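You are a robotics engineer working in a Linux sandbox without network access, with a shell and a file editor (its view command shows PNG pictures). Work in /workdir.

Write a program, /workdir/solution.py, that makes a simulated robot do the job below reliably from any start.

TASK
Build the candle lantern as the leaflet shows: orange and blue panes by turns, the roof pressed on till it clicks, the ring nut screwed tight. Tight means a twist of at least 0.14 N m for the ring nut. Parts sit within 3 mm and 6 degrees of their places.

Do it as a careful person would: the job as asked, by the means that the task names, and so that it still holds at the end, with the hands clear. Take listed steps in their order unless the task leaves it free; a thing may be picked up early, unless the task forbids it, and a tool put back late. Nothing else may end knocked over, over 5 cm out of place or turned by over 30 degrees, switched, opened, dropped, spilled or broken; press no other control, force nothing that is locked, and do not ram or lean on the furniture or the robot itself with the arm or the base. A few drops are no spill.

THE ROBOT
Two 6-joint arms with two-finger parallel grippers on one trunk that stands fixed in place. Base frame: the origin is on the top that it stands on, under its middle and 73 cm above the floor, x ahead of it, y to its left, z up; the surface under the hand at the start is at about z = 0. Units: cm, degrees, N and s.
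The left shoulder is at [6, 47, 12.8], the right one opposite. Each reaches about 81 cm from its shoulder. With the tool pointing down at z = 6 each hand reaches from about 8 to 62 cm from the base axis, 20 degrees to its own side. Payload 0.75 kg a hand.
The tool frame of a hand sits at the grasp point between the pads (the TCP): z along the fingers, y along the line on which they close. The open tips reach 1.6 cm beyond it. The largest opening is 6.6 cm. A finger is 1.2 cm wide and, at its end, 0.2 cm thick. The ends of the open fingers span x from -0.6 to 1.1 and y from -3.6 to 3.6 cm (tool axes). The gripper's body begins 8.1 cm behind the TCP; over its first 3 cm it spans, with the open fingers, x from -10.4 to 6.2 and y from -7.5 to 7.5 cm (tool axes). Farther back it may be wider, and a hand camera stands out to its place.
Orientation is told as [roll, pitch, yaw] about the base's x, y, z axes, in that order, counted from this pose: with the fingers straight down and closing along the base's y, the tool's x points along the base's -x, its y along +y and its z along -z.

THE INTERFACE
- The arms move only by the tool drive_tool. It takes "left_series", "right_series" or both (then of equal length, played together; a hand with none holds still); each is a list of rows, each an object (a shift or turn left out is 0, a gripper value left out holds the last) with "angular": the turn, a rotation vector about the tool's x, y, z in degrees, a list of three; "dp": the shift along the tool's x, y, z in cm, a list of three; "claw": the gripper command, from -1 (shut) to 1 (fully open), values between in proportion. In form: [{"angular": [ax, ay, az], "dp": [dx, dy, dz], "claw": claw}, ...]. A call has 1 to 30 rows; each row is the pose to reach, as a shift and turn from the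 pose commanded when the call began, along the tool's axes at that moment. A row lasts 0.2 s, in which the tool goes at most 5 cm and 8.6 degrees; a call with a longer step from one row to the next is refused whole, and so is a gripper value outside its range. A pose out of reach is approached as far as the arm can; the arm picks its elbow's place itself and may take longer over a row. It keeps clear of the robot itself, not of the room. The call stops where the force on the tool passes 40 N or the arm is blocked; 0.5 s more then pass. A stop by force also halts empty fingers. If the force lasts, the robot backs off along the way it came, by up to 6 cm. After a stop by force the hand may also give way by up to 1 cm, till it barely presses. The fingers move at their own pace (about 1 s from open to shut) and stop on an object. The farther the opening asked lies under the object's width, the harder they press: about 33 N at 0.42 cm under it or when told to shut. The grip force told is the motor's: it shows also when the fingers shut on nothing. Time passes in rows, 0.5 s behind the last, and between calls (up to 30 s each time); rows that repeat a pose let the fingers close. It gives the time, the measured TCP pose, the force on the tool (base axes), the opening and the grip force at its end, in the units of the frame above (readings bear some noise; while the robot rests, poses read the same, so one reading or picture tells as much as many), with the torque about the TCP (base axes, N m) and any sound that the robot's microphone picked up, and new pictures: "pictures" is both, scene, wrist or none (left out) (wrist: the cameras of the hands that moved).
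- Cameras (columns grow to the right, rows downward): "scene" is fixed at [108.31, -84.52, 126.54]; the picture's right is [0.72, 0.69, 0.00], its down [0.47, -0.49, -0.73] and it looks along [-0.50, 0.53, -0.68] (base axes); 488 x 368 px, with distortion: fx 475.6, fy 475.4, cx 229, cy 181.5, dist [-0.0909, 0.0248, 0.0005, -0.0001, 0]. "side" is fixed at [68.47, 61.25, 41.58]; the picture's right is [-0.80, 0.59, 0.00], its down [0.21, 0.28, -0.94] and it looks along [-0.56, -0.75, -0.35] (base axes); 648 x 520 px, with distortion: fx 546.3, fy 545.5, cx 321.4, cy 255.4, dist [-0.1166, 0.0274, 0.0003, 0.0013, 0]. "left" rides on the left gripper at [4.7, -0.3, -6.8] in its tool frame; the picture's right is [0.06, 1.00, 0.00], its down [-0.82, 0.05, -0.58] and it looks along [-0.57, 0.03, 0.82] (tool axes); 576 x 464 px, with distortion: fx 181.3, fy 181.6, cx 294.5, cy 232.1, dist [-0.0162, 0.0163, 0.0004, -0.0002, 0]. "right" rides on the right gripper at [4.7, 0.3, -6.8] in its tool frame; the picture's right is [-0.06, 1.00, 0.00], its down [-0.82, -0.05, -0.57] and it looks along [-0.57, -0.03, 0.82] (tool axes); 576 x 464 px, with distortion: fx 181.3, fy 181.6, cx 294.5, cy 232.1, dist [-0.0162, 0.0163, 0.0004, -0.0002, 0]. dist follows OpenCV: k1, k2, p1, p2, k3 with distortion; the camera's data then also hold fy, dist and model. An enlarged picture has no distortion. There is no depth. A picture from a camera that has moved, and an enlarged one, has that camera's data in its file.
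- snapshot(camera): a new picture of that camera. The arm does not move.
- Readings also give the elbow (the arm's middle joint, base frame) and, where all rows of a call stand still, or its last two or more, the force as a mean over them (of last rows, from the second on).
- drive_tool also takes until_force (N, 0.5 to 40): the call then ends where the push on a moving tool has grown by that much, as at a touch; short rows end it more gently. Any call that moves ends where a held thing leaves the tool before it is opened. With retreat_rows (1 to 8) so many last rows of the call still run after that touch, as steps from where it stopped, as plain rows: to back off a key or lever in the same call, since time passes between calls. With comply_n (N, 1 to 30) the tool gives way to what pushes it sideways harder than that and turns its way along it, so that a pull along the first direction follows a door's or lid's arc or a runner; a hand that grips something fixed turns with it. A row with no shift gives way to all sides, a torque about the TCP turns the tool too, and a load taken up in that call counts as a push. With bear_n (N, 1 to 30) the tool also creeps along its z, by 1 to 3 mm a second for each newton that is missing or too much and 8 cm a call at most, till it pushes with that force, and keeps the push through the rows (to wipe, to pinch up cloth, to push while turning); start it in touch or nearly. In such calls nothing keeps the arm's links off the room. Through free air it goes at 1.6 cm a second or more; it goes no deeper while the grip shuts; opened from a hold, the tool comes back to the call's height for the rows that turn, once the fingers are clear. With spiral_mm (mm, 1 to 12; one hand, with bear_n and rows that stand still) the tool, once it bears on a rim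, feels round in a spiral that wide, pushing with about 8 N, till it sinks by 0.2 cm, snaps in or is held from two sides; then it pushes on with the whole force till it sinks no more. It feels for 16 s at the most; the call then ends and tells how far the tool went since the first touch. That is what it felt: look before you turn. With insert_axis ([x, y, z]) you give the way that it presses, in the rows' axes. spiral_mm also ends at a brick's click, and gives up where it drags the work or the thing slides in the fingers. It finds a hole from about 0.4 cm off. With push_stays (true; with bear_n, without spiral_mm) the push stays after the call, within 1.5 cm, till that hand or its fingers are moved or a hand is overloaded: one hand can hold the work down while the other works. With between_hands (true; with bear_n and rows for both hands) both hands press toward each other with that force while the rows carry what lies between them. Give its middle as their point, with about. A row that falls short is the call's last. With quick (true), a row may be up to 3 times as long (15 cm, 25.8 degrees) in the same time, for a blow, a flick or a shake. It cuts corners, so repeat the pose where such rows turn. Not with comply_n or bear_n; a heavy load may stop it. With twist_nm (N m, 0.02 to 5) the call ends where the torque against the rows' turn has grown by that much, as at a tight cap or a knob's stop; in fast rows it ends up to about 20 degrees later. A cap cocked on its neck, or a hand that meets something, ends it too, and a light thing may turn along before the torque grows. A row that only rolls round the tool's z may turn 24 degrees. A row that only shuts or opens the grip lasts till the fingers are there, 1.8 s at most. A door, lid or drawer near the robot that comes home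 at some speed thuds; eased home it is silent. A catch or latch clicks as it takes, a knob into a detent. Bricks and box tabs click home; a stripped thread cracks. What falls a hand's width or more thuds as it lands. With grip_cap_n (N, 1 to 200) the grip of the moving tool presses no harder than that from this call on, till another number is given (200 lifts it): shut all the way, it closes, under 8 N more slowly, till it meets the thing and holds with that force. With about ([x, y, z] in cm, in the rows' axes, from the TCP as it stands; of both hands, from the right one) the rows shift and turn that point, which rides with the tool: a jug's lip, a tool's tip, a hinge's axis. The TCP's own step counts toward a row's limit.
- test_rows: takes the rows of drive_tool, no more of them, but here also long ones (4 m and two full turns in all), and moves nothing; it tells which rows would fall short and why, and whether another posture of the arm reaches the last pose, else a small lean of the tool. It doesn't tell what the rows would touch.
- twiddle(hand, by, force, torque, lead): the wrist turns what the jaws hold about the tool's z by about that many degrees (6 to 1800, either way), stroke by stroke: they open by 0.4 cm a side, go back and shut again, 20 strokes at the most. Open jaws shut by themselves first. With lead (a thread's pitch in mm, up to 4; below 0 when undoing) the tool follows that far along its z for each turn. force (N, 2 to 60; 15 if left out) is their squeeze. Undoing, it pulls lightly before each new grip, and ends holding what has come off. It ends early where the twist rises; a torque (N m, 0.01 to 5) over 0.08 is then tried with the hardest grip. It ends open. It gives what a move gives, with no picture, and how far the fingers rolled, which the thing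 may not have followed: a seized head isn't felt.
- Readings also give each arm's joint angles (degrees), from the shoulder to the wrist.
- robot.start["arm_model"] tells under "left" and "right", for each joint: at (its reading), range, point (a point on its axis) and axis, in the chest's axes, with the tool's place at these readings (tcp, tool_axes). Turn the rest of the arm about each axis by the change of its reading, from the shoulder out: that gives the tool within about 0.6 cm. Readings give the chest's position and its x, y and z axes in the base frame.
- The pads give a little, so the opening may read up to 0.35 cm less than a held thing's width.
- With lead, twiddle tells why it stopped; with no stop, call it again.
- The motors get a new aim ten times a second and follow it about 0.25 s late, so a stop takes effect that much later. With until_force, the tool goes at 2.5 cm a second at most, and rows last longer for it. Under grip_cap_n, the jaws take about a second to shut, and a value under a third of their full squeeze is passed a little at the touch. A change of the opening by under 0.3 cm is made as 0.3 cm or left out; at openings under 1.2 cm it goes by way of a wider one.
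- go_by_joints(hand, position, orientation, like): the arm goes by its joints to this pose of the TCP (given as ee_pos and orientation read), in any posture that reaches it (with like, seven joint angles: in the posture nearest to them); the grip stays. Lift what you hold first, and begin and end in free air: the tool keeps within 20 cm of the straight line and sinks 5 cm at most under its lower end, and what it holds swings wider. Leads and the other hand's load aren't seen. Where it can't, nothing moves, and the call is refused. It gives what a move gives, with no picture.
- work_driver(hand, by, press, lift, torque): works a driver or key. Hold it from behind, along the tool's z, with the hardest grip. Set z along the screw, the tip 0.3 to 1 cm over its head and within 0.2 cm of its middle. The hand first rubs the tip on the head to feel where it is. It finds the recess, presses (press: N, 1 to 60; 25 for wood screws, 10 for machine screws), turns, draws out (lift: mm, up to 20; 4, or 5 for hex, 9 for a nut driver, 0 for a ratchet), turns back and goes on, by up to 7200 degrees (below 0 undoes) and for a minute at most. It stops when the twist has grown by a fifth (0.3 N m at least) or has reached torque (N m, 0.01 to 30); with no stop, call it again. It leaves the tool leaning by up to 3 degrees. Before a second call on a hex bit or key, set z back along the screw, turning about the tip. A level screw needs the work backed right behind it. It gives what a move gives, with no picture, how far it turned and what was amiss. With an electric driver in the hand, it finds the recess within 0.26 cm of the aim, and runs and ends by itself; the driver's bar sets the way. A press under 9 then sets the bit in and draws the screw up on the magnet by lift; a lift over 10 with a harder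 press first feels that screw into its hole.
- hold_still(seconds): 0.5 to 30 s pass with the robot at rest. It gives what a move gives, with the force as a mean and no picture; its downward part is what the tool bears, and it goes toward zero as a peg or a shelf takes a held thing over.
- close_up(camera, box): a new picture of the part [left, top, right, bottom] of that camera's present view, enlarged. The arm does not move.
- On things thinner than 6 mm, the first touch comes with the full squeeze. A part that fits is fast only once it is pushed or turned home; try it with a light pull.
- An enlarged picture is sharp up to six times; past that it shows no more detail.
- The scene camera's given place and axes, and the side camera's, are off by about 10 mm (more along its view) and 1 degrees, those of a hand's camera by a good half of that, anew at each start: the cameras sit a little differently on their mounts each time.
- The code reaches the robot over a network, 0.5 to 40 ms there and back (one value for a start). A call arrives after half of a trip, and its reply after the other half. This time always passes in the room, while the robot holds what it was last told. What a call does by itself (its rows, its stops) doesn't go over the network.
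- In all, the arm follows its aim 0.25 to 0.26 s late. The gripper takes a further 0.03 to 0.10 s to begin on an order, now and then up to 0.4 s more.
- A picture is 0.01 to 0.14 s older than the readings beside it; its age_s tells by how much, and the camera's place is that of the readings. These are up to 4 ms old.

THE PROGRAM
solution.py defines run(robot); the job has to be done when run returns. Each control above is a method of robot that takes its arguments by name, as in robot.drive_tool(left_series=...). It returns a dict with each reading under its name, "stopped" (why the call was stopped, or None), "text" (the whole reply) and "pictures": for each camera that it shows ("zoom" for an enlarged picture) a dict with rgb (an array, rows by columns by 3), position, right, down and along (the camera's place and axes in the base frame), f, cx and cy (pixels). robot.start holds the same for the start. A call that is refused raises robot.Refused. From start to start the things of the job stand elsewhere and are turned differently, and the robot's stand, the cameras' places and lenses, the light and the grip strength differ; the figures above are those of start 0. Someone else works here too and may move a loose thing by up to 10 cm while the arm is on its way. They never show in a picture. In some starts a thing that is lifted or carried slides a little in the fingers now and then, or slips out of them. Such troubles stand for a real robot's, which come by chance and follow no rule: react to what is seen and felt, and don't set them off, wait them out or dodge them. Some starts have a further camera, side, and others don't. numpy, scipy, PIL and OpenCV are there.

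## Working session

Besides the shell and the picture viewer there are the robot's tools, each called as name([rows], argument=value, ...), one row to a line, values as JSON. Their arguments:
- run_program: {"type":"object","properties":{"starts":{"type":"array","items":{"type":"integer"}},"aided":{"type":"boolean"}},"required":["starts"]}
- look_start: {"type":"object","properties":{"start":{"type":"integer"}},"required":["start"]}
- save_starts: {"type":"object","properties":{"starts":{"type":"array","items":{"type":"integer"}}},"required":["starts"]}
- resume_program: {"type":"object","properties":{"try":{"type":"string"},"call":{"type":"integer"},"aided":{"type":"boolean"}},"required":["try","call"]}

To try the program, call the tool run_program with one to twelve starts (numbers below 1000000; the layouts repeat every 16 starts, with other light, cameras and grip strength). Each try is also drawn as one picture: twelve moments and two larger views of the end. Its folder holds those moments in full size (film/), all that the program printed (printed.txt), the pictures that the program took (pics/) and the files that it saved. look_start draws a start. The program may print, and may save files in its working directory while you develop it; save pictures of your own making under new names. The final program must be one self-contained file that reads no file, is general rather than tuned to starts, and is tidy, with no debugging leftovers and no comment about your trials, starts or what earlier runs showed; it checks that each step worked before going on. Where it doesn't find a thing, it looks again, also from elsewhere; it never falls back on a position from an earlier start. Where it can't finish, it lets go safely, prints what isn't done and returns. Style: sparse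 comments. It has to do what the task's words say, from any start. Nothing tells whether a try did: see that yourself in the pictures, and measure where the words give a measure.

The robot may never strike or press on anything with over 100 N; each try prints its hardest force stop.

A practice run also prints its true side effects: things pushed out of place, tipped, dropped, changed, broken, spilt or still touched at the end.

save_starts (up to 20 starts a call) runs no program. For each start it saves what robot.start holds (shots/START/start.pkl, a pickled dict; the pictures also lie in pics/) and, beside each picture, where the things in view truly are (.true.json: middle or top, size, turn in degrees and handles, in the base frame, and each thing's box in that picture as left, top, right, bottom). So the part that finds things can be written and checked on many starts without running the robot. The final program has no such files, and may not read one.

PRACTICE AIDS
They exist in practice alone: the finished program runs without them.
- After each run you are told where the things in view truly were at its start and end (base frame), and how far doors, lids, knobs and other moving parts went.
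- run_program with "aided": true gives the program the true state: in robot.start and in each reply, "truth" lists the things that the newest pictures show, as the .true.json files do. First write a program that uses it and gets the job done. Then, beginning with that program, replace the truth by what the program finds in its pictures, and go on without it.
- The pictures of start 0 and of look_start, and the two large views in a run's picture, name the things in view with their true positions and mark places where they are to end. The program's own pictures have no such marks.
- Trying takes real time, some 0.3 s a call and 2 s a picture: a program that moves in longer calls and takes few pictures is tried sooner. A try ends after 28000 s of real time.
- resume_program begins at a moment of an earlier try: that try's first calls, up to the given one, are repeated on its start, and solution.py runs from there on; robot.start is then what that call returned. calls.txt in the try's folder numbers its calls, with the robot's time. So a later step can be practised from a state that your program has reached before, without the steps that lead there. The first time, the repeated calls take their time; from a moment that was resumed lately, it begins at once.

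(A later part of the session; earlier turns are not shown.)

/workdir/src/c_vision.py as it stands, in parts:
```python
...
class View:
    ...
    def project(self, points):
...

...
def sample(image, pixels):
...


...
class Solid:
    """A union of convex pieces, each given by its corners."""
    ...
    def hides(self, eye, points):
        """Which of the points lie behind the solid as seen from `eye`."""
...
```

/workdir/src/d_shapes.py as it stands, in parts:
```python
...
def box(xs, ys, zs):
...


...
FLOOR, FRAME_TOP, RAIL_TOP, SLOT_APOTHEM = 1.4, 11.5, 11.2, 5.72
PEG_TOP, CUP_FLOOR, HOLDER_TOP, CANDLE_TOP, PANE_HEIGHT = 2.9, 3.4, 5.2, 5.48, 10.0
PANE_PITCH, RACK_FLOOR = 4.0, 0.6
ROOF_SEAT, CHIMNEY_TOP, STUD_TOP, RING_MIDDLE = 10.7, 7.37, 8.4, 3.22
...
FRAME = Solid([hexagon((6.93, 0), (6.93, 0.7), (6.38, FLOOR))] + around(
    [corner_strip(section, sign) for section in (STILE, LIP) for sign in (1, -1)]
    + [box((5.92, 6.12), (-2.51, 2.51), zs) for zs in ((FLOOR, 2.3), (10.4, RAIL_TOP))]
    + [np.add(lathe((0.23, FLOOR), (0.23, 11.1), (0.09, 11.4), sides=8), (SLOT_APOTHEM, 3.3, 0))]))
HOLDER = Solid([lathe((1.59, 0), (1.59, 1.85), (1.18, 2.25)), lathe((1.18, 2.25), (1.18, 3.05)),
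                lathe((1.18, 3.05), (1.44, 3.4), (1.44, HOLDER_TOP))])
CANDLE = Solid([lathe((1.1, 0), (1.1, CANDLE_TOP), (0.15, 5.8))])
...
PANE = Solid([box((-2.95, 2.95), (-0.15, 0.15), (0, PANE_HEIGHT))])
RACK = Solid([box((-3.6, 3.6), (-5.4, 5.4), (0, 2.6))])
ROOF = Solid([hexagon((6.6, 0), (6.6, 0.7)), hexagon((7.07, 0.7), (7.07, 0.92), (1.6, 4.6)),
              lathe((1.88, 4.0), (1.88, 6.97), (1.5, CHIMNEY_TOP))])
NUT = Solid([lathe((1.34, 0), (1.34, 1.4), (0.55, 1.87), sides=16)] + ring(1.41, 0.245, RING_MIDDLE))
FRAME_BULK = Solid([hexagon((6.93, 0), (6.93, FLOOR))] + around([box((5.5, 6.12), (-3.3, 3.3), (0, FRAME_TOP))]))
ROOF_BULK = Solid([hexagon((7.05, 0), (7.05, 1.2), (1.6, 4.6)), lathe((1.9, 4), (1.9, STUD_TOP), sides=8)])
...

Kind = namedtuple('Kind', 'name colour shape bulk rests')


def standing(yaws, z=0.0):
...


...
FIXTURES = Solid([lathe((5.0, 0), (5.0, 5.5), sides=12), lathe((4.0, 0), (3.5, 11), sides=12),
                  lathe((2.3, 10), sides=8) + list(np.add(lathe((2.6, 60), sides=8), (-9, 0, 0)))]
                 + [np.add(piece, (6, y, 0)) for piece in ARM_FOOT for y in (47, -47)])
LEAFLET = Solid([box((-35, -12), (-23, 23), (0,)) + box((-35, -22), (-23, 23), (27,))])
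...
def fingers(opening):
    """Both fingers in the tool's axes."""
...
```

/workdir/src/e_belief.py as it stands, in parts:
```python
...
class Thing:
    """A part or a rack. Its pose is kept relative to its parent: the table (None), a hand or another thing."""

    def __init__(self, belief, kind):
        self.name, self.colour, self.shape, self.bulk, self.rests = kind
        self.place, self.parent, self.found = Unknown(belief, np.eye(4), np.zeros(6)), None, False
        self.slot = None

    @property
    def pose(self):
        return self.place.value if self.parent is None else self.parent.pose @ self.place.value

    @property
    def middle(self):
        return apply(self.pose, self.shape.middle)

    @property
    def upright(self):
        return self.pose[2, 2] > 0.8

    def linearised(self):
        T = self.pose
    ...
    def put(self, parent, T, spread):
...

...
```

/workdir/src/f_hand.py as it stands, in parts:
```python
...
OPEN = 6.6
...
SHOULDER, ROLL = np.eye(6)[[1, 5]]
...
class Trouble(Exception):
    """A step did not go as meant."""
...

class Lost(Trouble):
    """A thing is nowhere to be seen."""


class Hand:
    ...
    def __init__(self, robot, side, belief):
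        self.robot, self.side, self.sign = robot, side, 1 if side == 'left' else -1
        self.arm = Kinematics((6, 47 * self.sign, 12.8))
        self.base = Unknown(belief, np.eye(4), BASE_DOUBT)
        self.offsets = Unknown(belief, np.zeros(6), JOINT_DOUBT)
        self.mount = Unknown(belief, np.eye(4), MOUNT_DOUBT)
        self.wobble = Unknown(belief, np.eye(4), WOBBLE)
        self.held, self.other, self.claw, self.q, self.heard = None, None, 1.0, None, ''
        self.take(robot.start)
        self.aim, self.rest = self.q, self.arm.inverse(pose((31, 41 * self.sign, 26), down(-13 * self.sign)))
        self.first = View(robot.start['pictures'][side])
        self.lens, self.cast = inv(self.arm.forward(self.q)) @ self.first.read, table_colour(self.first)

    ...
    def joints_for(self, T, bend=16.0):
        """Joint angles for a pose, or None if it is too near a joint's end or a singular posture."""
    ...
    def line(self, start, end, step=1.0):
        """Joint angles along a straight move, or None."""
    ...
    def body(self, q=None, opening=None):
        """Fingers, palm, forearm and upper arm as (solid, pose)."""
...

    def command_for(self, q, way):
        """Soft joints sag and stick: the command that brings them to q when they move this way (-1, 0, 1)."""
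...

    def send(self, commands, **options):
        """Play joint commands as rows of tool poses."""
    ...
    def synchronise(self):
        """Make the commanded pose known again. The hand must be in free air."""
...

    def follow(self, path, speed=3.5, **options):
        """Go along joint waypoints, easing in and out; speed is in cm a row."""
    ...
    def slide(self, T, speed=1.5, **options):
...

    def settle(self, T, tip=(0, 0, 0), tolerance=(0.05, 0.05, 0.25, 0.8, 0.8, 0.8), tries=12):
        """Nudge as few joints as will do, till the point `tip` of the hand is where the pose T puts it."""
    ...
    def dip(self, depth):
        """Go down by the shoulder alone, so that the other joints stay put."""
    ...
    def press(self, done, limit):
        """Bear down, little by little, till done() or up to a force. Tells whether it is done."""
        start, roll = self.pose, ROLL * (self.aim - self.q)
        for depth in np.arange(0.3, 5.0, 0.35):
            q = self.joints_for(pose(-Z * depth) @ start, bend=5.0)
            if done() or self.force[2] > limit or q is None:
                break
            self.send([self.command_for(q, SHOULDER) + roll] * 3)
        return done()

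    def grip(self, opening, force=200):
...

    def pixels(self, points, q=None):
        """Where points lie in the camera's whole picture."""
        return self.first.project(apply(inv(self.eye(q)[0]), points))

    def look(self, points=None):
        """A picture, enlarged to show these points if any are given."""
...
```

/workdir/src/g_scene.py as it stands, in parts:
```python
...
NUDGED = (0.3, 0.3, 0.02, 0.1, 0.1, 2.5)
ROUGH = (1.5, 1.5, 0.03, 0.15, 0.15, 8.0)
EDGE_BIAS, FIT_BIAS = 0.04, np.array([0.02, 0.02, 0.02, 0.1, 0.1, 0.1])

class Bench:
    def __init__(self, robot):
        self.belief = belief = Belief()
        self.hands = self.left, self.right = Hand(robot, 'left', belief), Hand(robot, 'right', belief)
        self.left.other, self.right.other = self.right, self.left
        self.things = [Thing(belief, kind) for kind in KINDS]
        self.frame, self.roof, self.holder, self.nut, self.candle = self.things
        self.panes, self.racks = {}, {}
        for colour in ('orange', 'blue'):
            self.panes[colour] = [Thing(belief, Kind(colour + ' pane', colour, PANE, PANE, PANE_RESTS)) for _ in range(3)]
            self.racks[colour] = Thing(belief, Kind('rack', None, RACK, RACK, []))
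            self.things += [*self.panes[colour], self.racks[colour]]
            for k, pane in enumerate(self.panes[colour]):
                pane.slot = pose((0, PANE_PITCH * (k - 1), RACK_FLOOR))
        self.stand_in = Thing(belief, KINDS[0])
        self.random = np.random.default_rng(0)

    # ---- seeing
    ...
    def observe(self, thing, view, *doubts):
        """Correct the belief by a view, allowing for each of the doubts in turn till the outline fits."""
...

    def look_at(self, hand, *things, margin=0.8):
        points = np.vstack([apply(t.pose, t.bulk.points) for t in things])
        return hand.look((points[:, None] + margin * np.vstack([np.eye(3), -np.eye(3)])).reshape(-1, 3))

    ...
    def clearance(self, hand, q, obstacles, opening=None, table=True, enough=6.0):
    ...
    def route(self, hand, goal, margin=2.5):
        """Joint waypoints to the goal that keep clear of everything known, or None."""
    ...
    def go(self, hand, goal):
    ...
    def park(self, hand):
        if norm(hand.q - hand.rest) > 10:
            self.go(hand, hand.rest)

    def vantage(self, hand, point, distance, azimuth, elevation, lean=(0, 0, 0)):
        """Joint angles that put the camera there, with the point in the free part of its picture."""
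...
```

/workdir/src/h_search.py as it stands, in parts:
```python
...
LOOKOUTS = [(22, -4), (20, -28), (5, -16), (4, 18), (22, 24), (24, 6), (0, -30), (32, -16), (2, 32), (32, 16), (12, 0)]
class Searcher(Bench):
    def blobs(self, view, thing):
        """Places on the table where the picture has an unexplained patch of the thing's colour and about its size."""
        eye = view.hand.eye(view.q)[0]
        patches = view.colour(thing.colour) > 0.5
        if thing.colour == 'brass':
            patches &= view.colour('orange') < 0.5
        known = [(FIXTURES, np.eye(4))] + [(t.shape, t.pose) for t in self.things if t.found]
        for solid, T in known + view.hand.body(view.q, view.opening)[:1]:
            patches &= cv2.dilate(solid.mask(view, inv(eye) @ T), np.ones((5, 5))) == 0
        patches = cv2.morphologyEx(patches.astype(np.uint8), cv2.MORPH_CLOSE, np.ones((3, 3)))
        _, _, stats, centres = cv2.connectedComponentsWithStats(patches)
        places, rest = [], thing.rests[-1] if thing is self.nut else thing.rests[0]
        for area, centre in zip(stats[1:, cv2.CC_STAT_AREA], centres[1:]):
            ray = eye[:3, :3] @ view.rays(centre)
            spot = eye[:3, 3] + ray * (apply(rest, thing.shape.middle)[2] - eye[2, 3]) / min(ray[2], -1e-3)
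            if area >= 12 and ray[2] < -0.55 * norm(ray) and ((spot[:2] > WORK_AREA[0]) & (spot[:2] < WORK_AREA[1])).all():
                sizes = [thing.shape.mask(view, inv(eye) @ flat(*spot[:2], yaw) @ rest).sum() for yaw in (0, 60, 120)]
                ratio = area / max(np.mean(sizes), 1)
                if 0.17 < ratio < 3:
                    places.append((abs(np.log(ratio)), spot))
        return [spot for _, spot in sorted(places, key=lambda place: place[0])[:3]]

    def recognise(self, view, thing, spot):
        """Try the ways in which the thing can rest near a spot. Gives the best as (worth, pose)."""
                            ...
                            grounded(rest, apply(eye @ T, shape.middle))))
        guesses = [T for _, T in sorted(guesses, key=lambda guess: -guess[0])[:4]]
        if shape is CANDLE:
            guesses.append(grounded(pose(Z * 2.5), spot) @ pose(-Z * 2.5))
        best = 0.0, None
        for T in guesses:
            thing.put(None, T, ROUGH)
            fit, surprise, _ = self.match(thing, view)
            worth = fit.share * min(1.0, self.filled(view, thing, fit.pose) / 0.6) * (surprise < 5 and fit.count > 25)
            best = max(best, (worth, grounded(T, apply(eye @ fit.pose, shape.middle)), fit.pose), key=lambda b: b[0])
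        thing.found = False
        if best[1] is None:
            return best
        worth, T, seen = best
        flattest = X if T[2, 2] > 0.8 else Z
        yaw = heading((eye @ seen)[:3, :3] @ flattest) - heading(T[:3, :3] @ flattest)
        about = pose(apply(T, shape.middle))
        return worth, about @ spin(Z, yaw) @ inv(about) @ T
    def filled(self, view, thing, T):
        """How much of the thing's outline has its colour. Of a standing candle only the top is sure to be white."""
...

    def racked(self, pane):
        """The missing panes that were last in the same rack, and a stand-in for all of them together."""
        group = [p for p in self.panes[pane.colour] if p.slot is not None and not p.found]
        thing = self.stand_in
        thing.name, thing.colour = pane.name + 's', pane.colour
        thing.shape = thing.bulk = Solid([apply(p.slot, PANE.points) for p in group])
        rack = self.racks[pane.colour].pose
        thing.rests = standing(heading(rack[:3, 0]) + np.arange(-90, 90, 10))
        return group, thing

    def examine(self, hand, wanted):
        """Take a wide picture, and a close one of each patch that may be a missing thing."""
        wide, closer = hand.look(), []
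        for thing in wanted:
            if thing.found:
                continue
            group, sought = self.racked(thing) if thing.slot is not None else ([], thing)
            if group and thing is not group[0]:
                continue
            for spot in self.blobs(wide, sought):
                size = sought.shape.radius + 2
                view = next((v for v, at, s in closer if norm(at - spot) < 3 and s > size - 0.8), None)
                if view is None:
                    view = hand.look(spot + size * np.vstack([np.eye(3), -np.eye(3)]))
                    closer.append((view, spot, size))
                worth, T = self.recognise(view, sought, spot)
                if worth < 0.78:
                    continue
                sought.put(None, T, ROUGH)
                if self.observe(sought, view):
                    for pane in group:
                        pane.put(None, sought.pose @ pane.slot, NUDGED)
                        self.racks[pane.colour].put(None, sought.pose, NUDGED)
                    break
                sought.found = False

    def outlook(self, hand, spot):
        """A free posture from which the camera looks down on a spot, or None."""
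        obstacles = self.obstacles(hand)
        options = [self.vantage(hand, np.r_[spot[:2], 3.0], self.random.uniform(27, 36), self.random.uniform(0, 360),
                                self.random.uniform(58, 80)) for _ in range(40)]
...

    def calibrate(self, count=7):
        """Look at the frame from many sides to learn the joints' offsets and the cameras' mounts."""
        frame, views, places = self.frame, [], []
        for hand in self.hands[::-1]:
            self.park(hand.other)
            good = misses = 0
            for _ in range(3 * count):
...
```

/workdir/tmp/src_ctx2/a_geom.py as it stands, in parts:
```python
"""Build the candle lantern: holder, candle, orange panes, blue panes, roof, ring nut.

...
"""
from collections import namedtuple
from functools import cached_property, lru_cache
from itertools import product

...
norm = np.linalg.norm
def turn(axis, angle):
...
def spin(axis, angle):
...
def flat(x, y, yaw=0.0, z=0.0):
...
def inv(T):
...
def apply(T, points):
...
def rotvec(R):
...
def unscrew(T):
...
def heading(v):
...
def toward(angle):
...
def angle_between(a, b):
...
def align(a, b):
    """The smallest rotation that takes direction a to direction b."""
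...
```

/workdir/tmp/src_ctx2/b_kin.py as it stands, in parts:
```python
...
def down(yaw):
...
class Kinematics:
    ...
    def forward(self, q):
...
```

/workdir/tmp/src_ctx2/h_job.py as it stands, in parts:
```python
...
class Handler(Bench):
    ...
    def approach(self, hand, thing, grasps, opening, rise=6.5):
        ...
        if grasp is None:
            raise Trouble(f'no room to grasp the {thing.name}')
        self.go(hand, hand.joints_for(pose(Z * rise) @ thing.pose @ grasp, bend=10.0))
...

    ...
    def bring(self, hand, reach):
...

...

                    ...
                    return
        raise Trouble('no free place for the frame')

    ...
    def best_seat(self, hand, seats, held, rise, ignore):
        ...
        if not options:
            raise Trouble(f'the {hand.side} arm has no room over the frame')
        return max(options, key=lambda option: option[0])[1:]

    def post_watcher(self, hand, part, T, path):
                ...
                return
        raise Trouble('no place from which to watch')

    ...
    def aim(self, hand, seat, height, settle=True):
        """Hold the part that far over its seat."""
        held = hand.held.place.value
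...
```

View /workdir/tmp/m.png

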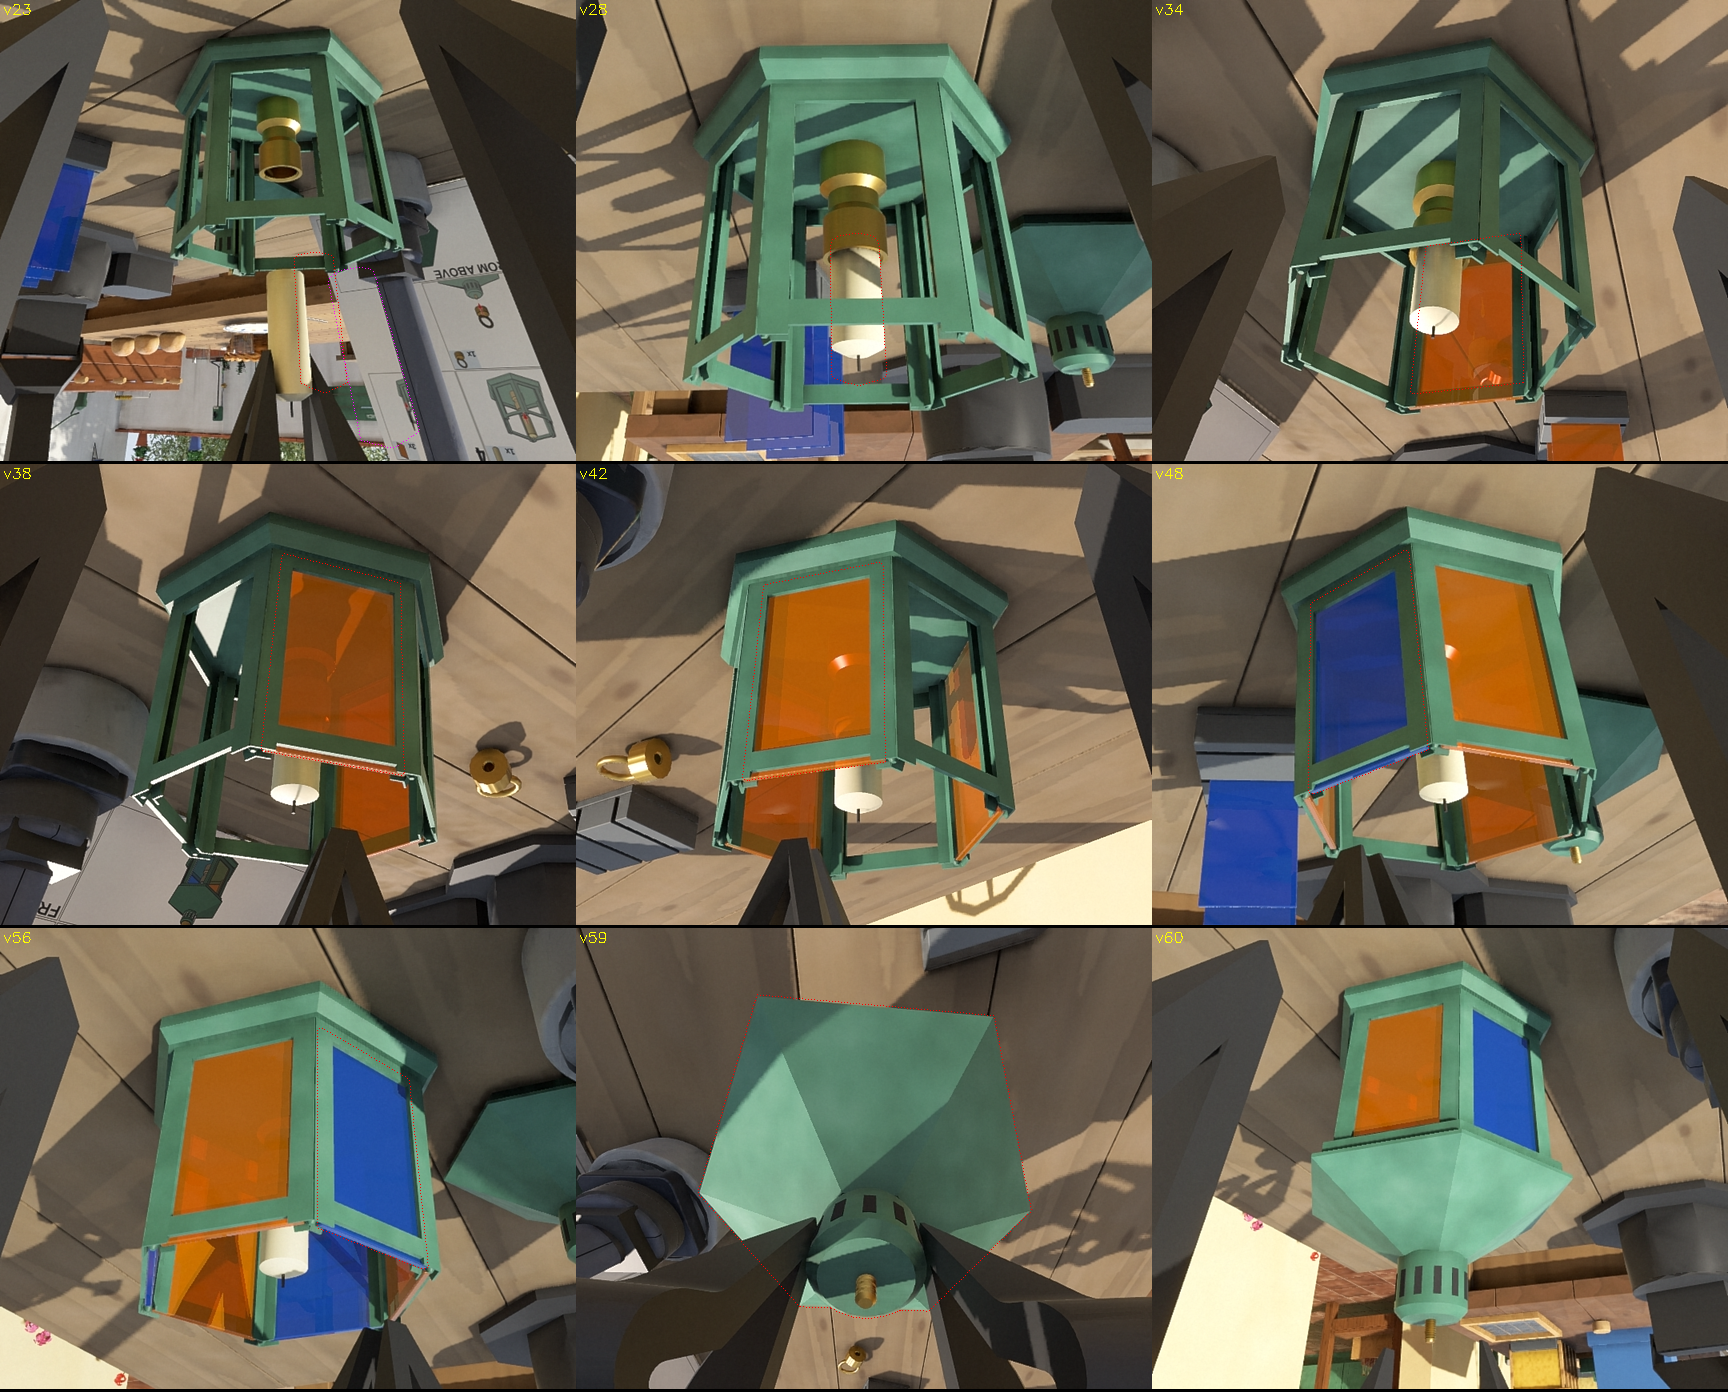

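```bash
cd /workdir && cp -r src tmp/src_ctx3 && python3 - <<'E'
import re
def sub(f,a,b,n=1):
    s=open(f).read(); assert s.count(a)>=1,(f,a); open(f,'w').write(s.replace(a,b) if n==0 else s.replace(a,b,n))
sub('src/a_geom.py',"from collections import namedtuple\n","from collections import namedtuple\nfrom contextlib import suppress\n")
sub('src/d_shapes.py',"PANE_PITCH, RACK_FLOOR = 4.0, 0.6","PANE_PITCH, RACK_FLOOR, RACK_TOP = 4.0, 0.6, 2.6")
sub('src/d_shapes.py',"RACK = Solid([box((-3.6, 3.6), (-5.4, 5.4), (0, 2.6))])","RACK = Solid([box((-3.6, 3.6), (-5.4, 5.4), (0, RACK_TOP))])")
sub('src/d_shapes.py',"""
Kind = namedtuple(""","""LANTERN, LANTERN_BULK = (Solid(frame.pieces + [piece + Z * ROOF_SEAT for piece in roof.pieces])
                         for frame, roof in ((FRAME, ROOF), (FRAME_BULK, ROOF_BULK)))

Kind = namedtuple(""")
sub('src/e_belief.py',"        self.slot = None\n","        self.slot = self.seat = None\n")
sub('src/f_hand.py','''class Lost(Trouble):
    """A thing is nowhere to be seen."""
''','''class Missing(Trouble):
    def __init__(self, thing):
        super().__init__(f'the {thing.name} is not where it was')
        self.thing = thing


class Lost(Trouble):
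    """A thing is nowhere to be seen."""
''')
sub('src/f_hand.py',"""        for depth in np.arange(0.3, 5.0, 0.35):
            q = self.joints_for(pose(-Z * depth) @ start, bend=5.0)
            if done() or self.force[2] > limit or q is None:
                break
            self.send([self.command_for(q, SHOULDER) + roll] * 3)
        return done()
""","""        depth = 0.3
        while depth < 6 and not done() and self.force[2] < limit:
            q = self.joints_for(pose(-Z * depth) @ start, bend=5.0)
            if q is None:
                break
            self.send([self.command_for(q, SHOULDER) + roll] * 3)
            depth += 0.35 if self.force[2] < 28 else 0.15
        return done()

    def wind(self, roll):
        \"\"\"Roll the wrist to this angle. Tells whether a growing twist stopped it.\"\"\"
        angles = np.linspace(0, roll - self.aim[5], 2 + int(abs(roll - self.aim[5]) / 5))[1:]
        try:
            self.send(self.aim + np.outer(angles, ROLL), twist_nm=0.12)
        except Stopped:
            if norm(self.force) > 30:
                raise
            return True
        return False

    @property
    def twist(self):
        return -self.torque @ self.arm.forward(self.q)[:3, 2]
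""")
sub('src/f_hand.py',"        self.held, self.other, self.claw, self.q, self.heard = None, None, 1.0, None, ''\n","        self.held = self.other = self.q = None\n        self.claw, self.width, self.heard = 1.0, 0.0, ''\n")
sub('src/f_hand.py',"""    def pixels(self, points, q=None):""","""    @property
    def gripping(self):
        \"\"\"Whether the shut fingers have something of the expected width between them.\"\"\"
        return max(self.width - 0.45, 0.05) < self.opening < self.width + 0.35

    def pixels(self, points, q=None):""")
sub('src/g_scene.py',"""    def look_at(self, hand""","""    def shows(self, view, thing, points, colour):
        \"\"\"How much of a colour the picture has at each of these points of a thing that can be seen.\"\"\"
        points = apply(inv(view.hand.eye(view.q)[0]) @ thing.pose, points)
        pixels = view.project(points)
        return sample(view.colour(colour), pixels[None])[0][view.inside(pixels) & ~self.screens(view, thing)(points)]

    def in_sight(self, hand, q, points, solids):
        \"\"\"The share of the points that the camera would see from a posture.\"\"\"
        eye = hand.eye(q)[0][:3, 3]
        solids = solids + hand.body(q, OPEN)[:1] + [(FIXTURES, np.eye(4))]
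        hidden = np.any([solid.hides(apply(inv(T), eye), apply(inv(T), points)) for solid, T in solids], axis=0)
        return np.mean(hand.first.inside(hand.pixels(points, q), 10) & ~hidden)

    def sight(self, hand, thing, *doubts):
        return self.observe(thing, self.look_at(hand, thing, margin=1.5), *doubts)

    def look_at(self, hand""")
sub('src/g_scene.py',"""        points = np.vstack([apply(t.pose, t.bulk.points) for t in things])
        return hand.look((points[:, None] + margin * np.vstack([np.eye(3), -np.eye(3)])).reshape(-1, 3))""","""        points = np.vstack([apply(t.pose, t.bulk.points) for t in things])
        return hand.look((points[:, None] + margin * STAR).reshape(-1, 3))""")
sub('src/g_scene.py',"EDGE_BIAS, FIT_BIAS","STAR = np.vstack([np.eye(3), -np.eye(3)])\nEDGE_BIAS, FIT_BIAS")
sub('src/g_scene.py',"        self.random = np.random.default_rng(0)\n","        self.random, self.setbacks, self.spent = np.random.default_rng(0), 0, []\n")
sub('src/g_scene.py',"        if norm(hand.q - hand.rest) > 10:\n            self.go(hand, hand.rest)","        if norm(hand.q - hand.rest) > 10:\n            self.go(hand, hand.rest)")

s=open('src/h_search.py').read()
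a=s.index("    def racked(self, pane):"); z=s.index("    def calibrate(self")
s=s[:a]+'''    def racked(self, pane):
        """The missing panes that were last in the same rack, and a stand-in for what shows of them."""
        group = [p for p in self.panes[pane.colour] if p.slot is not None and not p.found]
        thing = self.stand_in
        thing.name, thing.colour = pane.name + 's', pane.colour
        thing.shape = thing.bulk = Solid([np.maximum(apply(p.slot, PANE.points), (-9, -9, RACK_TOP)) for p in group])
        thing.rests = standing(heading(self.racks[pane.colour].pose[:3, 0]) + np.arange(-90, 90, 10))
        return group, thing

    def look_over(self, spot, size, spent=(), ignore=None):
        """Take a hand to where it looks down on all that lies this near a spot. Gives that hand, or None."""
        points = np.vstack([spot, spot + size * STAR[[0, 1, 3, 4]], spot + size / 2 * STAR[:5]])
        screens = [(t.bulk, t.pose) for t in self.things if t.found and ignore not in (t, t.parent or t)]
        for hand in sorted(self.hands, key=lambda h: (h.held is not None, -h.sign * spot[1])):
            options = [self.vantage(hand, spot, *self.random.uniform((17 + size, 0, 45), (28 + size, 360, 80))) for _ in range(80)]
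            options = [(self.in_sight(hand, q, points, screens) - abs(q[3]) / 300 - norm(q - hand.q) / 2000
                        - sum(np.exp(-norm(q - old) / 40) for old in spent), q) for q in options if q is not None]
            obstacles = self.obstacles(hand, [hand.other])
            for _, q in sorted(options, key=lambda option: -option[0]):
                if self.clearance(hand, q, obstacles) > 3.5:
                    if norm(hand.other.pose[:2, 3] - spot[:2]) < 25 or self.clearance(hand, q, hand.other.body()) < 4:
                        self.park(hand.other)
                    if hand.held is None and hand.opening < OPEN - 0.3:
                        hand.grip(OPEN)
                    self.go(hand, q)
                    return hand
        return None

    def examine(self, thing, spot):
        """Look closely at a spot till the thing is made out there beyond doubt, or alike from two sides."""
        last, spent, size = None, [], 1.3 * thing.shape.radius + 1.5
        for _ in range(3):
            hand = self.look_over(spot, thing.shape.radius, spent)
            if hand is None:
                break
            view = hand.look(spot + size * STAR)
            worth, T = self.recognise(view, thing, spot)
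            if worth < 0.5:
                break
            spot = apply(T, thing.shape.middle)
            if worth > 0.9 or worth > 0.7 and last is not None and norm(spot - last) < 0.3 * thing.shape.radius:
                thing.put(None, T, ROUGH)
                thing.found = self.observe(thing, view)
                if thing.found:
                    break
            last = spot if worth > 0.7 else None
            spent.append(hand.q)
        return thing.found

    def find(self, *wanted, near=()):
        """Look from one place after another till the things are found."""
        spots, views = iter([*near, *LOOKOUTS, *LOOKOUTS]), []
        for thing in wanted:
            if thing.found:
                continue
            group, sought = self.racked(thing) if thing.slot is not None else ([], thing)
            fresh, tried = list(views), []
            while not sought.found:
                if not fresh:
                    spot = next(spots, None)
                    if spot is None:
                        raise Lost(f'the {thing.name} is not to be found')
                    hand = self.look_over(np.r_[spot[:2], 3.0], 9.0)
                    fresh = [hand.look()] if hand else []
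                    views += fresh
                    continue
                for lead in self.blobs(fresh.pop(), sought):
                    if sum(norm(lead - old) < 3 for old in tried) < 1 + (len(views) > len(LOOKOUTS)):
                        tried.append(lead)
                        if self.examine(sought, lead):
                            break
            for pane in group:
                pane.put(None, sought.pose @ pane.slot, NUDGED)
                self.racks[pane.colour].put(None, sought.pose, NUDGED)
            self.stand_in.found = False

    def find_again(self, thing):
        """Search for a thing that is not where it was thought to be, beginning there."""
        spot, yaw, thing.found = thing.middle, heading(thing.pose[:3, 0]), False
        if thing.slot is not None:
            for lost in [self.racks[thing.colour]] + [p for p in self.panes[thing.colour] if p.slot is not None]:
                lost.found = False
        self.find(thing, near=[spot] + [spot + 8 * toward(angle) for angle in (0, 120, 240)])
        if thing is self.frame:
            thing.put(None, thing.pose @ spin(Z, 60 * round((yaw - heading(thing.pose[:3, 0])) / 60)), NUDGED)

    def locate(self, thing):
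        """Make sure of where a thing is, searching for it if it has gone."""
        hand = thing.found and self.look_over(thing.middle, thing.shape.radius, ignore=thing)
        if not (hand and self.sight(hand, thing, NUDGED, ROUGH)):
            self.find_again(thing)

'''+s[z:]
s=s.replace("known = [(FIXTURES, np.eye(4))] + [(t.shape, t.pose) for t in self.things if t.found]","known = [(FIXTURES, np.eye(4)), (LEAFLET, np.eye(4))]\n        known += [(t.shape, t.pose) for t in self.things if t.found and t.parent is not thing]")
s=s.replace("""            worth = fit.share * min(1.0, self.filled(view, thing, fit.pose) / 0.6) * (surprise < 5 and fit.count > 25)
""","""            whole = view.inside(view.project(apply(fit.pose, shape.skin))).mean()
            worth = fit.share * whole * min(1.0, self.filled(view, thing, fit.pose) / 0.6) * (surprise < 5 and fit.count > 25)
""")
open('src/h_search.py','w').write(s)
E
cat > src/i_handle.py <<'E'


# ---------------------------------------------------------------- handling

IN_HAND = (0.25, 0.08, 0.25, 1.2, 4.0, 1.2)
STEADY = (0.08, 0.03, 0.08, 0.5, 1.2, 0.4)
SLIPPED = (0.8, 0.1, 0.8, 1.5, 14.0, 2.0)
SEATED = (0.03, 0.03, 0.03, 0.3, 0.3, 0.3)
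CLEAR_OF_FRAME = FRAME_TOP + 1.2

Hold = namedtuple('Hold', 'height width yaws lying_at lying_width')
ALL_ROUND = range(0, 360, 30)
HOLDS = {HOLDER: Hold(5.3, 2.88, ALL_ROUND, 0.9, 3.18), CANDLE: Hold(5.3, 2.2, ALL_ROUND, 1.3, 2.2),
         PANE: Hold(9.8, 0.3, (0, 180), 3.0, 5.9), ROOF: Hold(6.6, 3.76, ALL_ROUND, None, None),
         NUT: Hold(3.8, 0.49, (0, 180), 0.7, 2.68)}


def opening_for(width):
    return min(width + (1.8 if width < 1 else 2.2), OPEN)


def by_the_top(shape, base=0.0):
    """Grasps from above, in the part's axes, and the width between the fingers."""
    hold = HOLDS[shape]
    return [pose(Z * (base + hold.height), down(yaw)) for yaw in hold.yaws], hold.width


def by_the_side(part):
    """Grasps across a lying part, with the fingertips just over the table, and the width between the fingers."""
    hold, grasps = HOLDS[part.shape], []
    point, yaw = apply(part.pose, Z * hold.lying_at), heading(part.pose[:3, 2])
    for flip, lean, roll in product((0, 180), (0, 15, -15, 30, -30), (0,) if part.shape is PANE else (0, 11, -11)):
        T = pose(point, down(yaw + flip) @ turn(Y, lean) @ turn(X, roll))
        lowest = apply(T, fingers(round(opening_for(hold.lying_width), 1)).points)[:, 2].min()
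        grasps.append(inv(part.pose) @ T @ pose(Z * (0.3 - lowest) / T[2, 2]))
    return grasps, hold.lying_width


class Handler(Searcher):
    def gap(self, hand, path, ignore=(), opening=None):
        obstacles = self.obstacles(hand, (*ignore, hand.other))
        return min(self.clearance(hand, q, obstacles, opening, table=False) for q in path[::-2])

    def best_grasp(self, hand, thing, grasps, width, rise=6.5):
        """The grasp that has the most room, with its worth; after a setback, chance has a say."""
        options = [(-np.inf, None)]
        for grasp in grasps:
            T = thing.pose @ grasp
            path = hand.line(T @ pose(-Z * rise), T)
            gap = 0 if path is None else self.gap(hand, path, (thing, thing.parent), opening_for(width))
            if gap > 0.3:
                luck = self.random.uniform() * min(self.setbacks, 2)
                options.append((min(gap, 3.0) - abs(path[0, 5]) / 150 - 4 * (1 + T[2, 2]) + luck, grasp))
        return max(options, key=lambda option: option[0])

    def clasp(self, hand, thing, grasps, width, rise=6.5):
        """Shut the fingers on a thing, with a last look from just before it."""
        hand.grip(opening_for(width))
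        grasp = self.best_grasp(hand, thing, grasps, width, rise)[1] if len(grasps) > 1 else grasps[0]
        q = None if grasp is None else hand.joints_for(thing.pose @ grasp @ pose(-Z * rise), bend=10.0)
        if q is None:
            raise Trouble(f'no room to grasp the {thing.name}')
        self.go(hand, q)
        if not self.sight(hand, thing, *((IN_HAND, SLIPPED) if thing is hand.other.held else (NUDGED, ROUGH))):
            raise Trouble(f'the {thing.name} is not to be seen') if thing is hand.other.held else Missing(thing)
        T = thing.pose @ grasp
        hand.slide(T @ pose(-Z * 2.8))
        hand.slide(T, 1.0)
        hand.settle(T, tolerance=(0.08, 0.08, 0.15, 1.2, 1.2, 1.5), tries=4)
        if thing.shape is PANE and thing.middle[2] < 1:
            hand.press(lambda: False, 12)
        self.shut(hand, thing, width)

    def shut(self, hand, thing, width):
        hand.width = width
        hand.grip(0)
        if not hand.gripping:
            raise Trouble(f'the fingers missed the {thing.name}') if thing is hand.other.held else Missing(thing)

    def seize(self, hand, part, grasps, width):
        self.clasp(hand, part, grasps, width)
        held = inv(hand.pose) @ part.pose
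        held[1, 3] -= apply(held, apply(inv(held), Z)[2] * Z)[1]
        part.put(hand, held, IN_HAND)
        hand.held, part.slot = part, None

    def let_go(self, hand, rise):
        hand.grip(min(hand.width + 0.7, OPEN))
        hand.rise(rise)

    def hand_over(self, giver):
        """Pass a part that was picked up lying to the other hand, which takes it by its top."""
        taker, part, options = giver.other, giver.held, []
        grasps, width = by_the_top(part.shape)
        self.sight(giver, part, IN_HAND, SLIPPED)
        for _ in range(3000 // len(grasps)):
            x, y, z, azimuth, tilt, roll = self.random.uniform((16, -8, 20, -45, 15, 0), (36, 8, 34, 45, 75, 360))
            T = pose((x, y, z), turn(toward(azimuth), -giver.sign * tilt) @ down(roll))
            q = giver.joints_for(T)
            for grasp in grasps if q is not None else ():
                path = [taker.joints_for(T @ part.place.value @ grasp @ pose(-Z * back)) for back in (6.5, 0)]
                if all(p is not None for p in path):
                    joints = np.array([q, *path])
                    options.append((np.abs(joints[:, 3]).max() + np.abs(joints[:, 5]).sum() / 10
                                    - joints[:, 4].min() - min(joints[:, 2].min(), 70) / 2, q, path, grasp))
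        for _, q, path, grasp in sorted(options, key=lambda option: option[0])[:150]:
            if (self.clearance(giver, q, self.obstacles(giver, (taker,))) > 3
                    and self.gap(taker, path[::-1], (part,), OPEN) > 3
                    and self.clearance(taker, path[1], giver.body(q)[1:], opening_for(width)) > 1):
                break
        else:
            raise Trouble('no room to change hands')
        self.park(taker)
        self.go(giver, q)
        self.sight(giver, part, STEADY, SLIPPED)
        self.seize(taker, part, [grasp], width)
        giver.held = None
        giver.grip(min(giver.opening + 1.5, OPEN))
        giver.slide(giver.pose @ pose(-Z * 7))

    def set_down(self, hand):
        """Put the held part on a free piece of the table, upright if it is held by its top."""
        part, obstacles = hand.held, self.obstacles(hand, [hand.other])
        held = part.place.value
        R = align(part.pose[:3, 2], Z) @ hand.pose[:3, :3] if held[2, 2] < -0.7 else down(heading(-hand.pose[:3, 0]))
        height = -apply(pose(R=R) @ held, part.shape.points)[:, 2].min()
        spots = [np.array([x, hand.sign * y, height]) for x in range(12, 36, 3) for y in range(0, 36, 3)]
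        for spot in sorted(spots, key=lambda spot: norm(spot - (22, hand.sign * 18, 0))):
            T = pose(spot, R)
            path = hand.line(pose(Z * 5) @ T, T)
            if path is not None and all(self.clearance(hand, q, obstacles, table=False) > 4 for q in path[::2]):
                self.go(hand, path[0])
                hand.slide(pose(Z * 0.5) @ T, 1.0)
                hand.press(lambda: False, 14)
                part.put(None, part.pose, ROUGH)
                hand.held = None
                return self.let_go(hand, 6)
        raise Trouble(f'no free place for the {part.name}')

    # ---- the frame has to stand within reach of the arm that works on it

    def bring(self, hand, points, anyway=False):
        """Drag the frame to where the hand reaches these points of it, away from the loose parts."""
        frame = self.frame
        here = frame.pose[:3, 3] * [1, 1, 0]

        def within(spot, bend):
            yaw = heading(spot - hand.arm.shoulder)
            return all(hand.joints_for(pose(point + spot - here, down(yaw)), bend) is not None
                       for point in apply(frame.pose, points))

        if within(here, 27) and norm(here) > 15 and not anyway:
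            return
        loose = [t for t in self.things if t.found and t.parent is None and t is not frame]
        skin = np.vstack([FIXTURES.skin] + [apply(t.pose, t.bulk.skin) for t in loose])
        skin = apply(inv(frame.pose), skin[skin[:, 2] < FRAME_TOP] * [1, 1, 0] + 0.5 * Z)
        room = min(1.5, FRAME_BULK.distance(skin).min() - 0.1)

        def cost(spot):
            crowding = sum(max((12 if t.upright else 16) - norm(t.middle[:2] - spot[:2]), 0) for t in loose if t.colour)
            return 0.3 * norm(spot - here) + 0.2 * abs(spot[0] - 19) + crowding + 4 * (not within(spot, 35))

        spots = [np.array([x, y, 0.0]) for x in range(12, 36) for y in range(-20, 21) if np.hypot(x, y) > 16]
        for spot in sorted((spot for spot in spots if within(spot, 29) and norm(spot - here) > 1), key=cost):
            shift = frame.pose[:3, :3].T @ (spot - here)
            if all(FRAME_BULK.distance(skin - shift * s).min() > room for s in np.linspace(1, 0, 12)):
                if self.drag(spot - here):
                    return
        raise Trouble('no free place for the frame')

    def drag(self, shift):
        frame, options = self.frame, []
        inside = [t for t in self.things if t.parent is frame]
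        glazed = [round(heading(t.place.value[:3, 3]) / 60) % 6 for t in inside if t.shape is PANE]
        holds = [(spin(Z, 60 * side) @ pose((5.92, 0, RAIL_TOP + 0.6), down(yaw)), 0.5 if side in glazed else 0.2)
                 for side, yaw in product(range(6), (90, -90))]
        if frame.shape is LANTERN:
            grasps, width = by_the_top(ROOF, ROOF_SEAT)
            holds = [(grasp, width) for grasp in grasps]
        for hand, (grasp, width) in product([hand for hand in self.hands if hand.held is None], holds):
            T = frame.pose @ grasp
            paths = [hand.line(a, b, 3.0) for a, b in ((pose(Z * 6.5) @ T, T), (T, pose(shift) @ T),
                                                       (pose(shift) @ T, pose(shift + Z * 4) @ T))]
            if all(path is not None for path in paths):
                path = np.vstack(paths)
                gap = self.gap(hand, path, (frame, *inside), opening_for(width))
                if gap > 1.0:
                    ease = min(path[:, 2].min(), 60) / 15 - np.abs(path[:, 5]).max() / 200 - 6 * width
                    options.append((min(gap, 3) + ease + self.random.uniform() * self.setbacks, hand, grasp, width))
        if not options:
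            return False
        _, hand, grasp, width = max(options, key=lambda option: option[0])
        self.park(hand.other)
        self.clasp(hand, frame, [grasp], width)
        start = hand.pose
        hand.follow(hand.line(pose(Z * 0.15) @ start, pose(shift + Z * 0.15) @ start), 0.8)
        frame.put(None, pose((hand.pose - start)[:3, 3] * [1, 1, 0]) @ frame.pose, NUDGED)
        hand.grip(opening_for(width))
        hand.rise(4)
        if not self.sight(hand, frame, (0.6, 0.6, 0.02, 0.1, 0.1, 5)):
            raise Missing(frame)
        return True

    def fetch(self, part, points):
        """Get the part into a hand that holds it by its top and reaches these points of the frame."""
        if part.parent not in self.hands:
            if not part.upright and HOLDS[part.shape].lying_at is None:
                raise Lost(f'the {part.name} has fallen over')
            grasps, width = by_the_top(part.shape) if part.upright else by_the_side(part)
            worth = {hand: self.best_grasp(hand, part, grasps, width)[0] for hand in self.hands}
            fitter = {hand: hand if part.upright else hand.other for hand in self.hands}
            hand = max(self.hands, key=lambda h: worth[h] + fitter[h].sign * np.clip(self.frame.pose[1, 3], -1, 1))
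            if worth[hand] == -np.inf:
                hand = self.left if part.middle[1] > 0 else self.right
            self.bring(fitter[hand], points, worth[hand] == -np.inf)
            if norm(hand.other.pose[:3, 3] - part.middle) < 22:
                self.park(hand.other)
            self.seize(hand, part, grasps, width)
            hand.rise(11 if part.shape is PANE and part.upright else 5)
        if part.place.value[2, 2] > -0.7:
            self.hand_over(part.parent)
        self.bring(part.parent, points)
        return part.parent

    # ---- fitting a held part

    def best_seat(self, hand, seats, rise, lowest, roll):
        """Of the held part's equal poses in the frame, the one that suits the hand best, with the way down to it."""
        options, ignore = [], [self.frame] + [t for t in self.things if t.parent is self.frame]
        for seat in seats:
            T = self.frame.pose @ seat @ inv(hand.held.place.value)
            path = hand.line(pose(Z * rise) @ T, pose(Z * lowest) @ T, 2.0)
            if path is not None:
                gap = self.gap(hand, path, ignore)
                if gap > 0.5:
                    options.append((min(gap, 3.0) - abs(path[0, 5] - roll) / 150, seat, path))
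        if not options:
            raise Trouble(f'the {hand.side} arm has no room over the frame')
        return max(options, key=lambda option: option[0])[1:]

    def post_watcher(self, hand, part, T, path):
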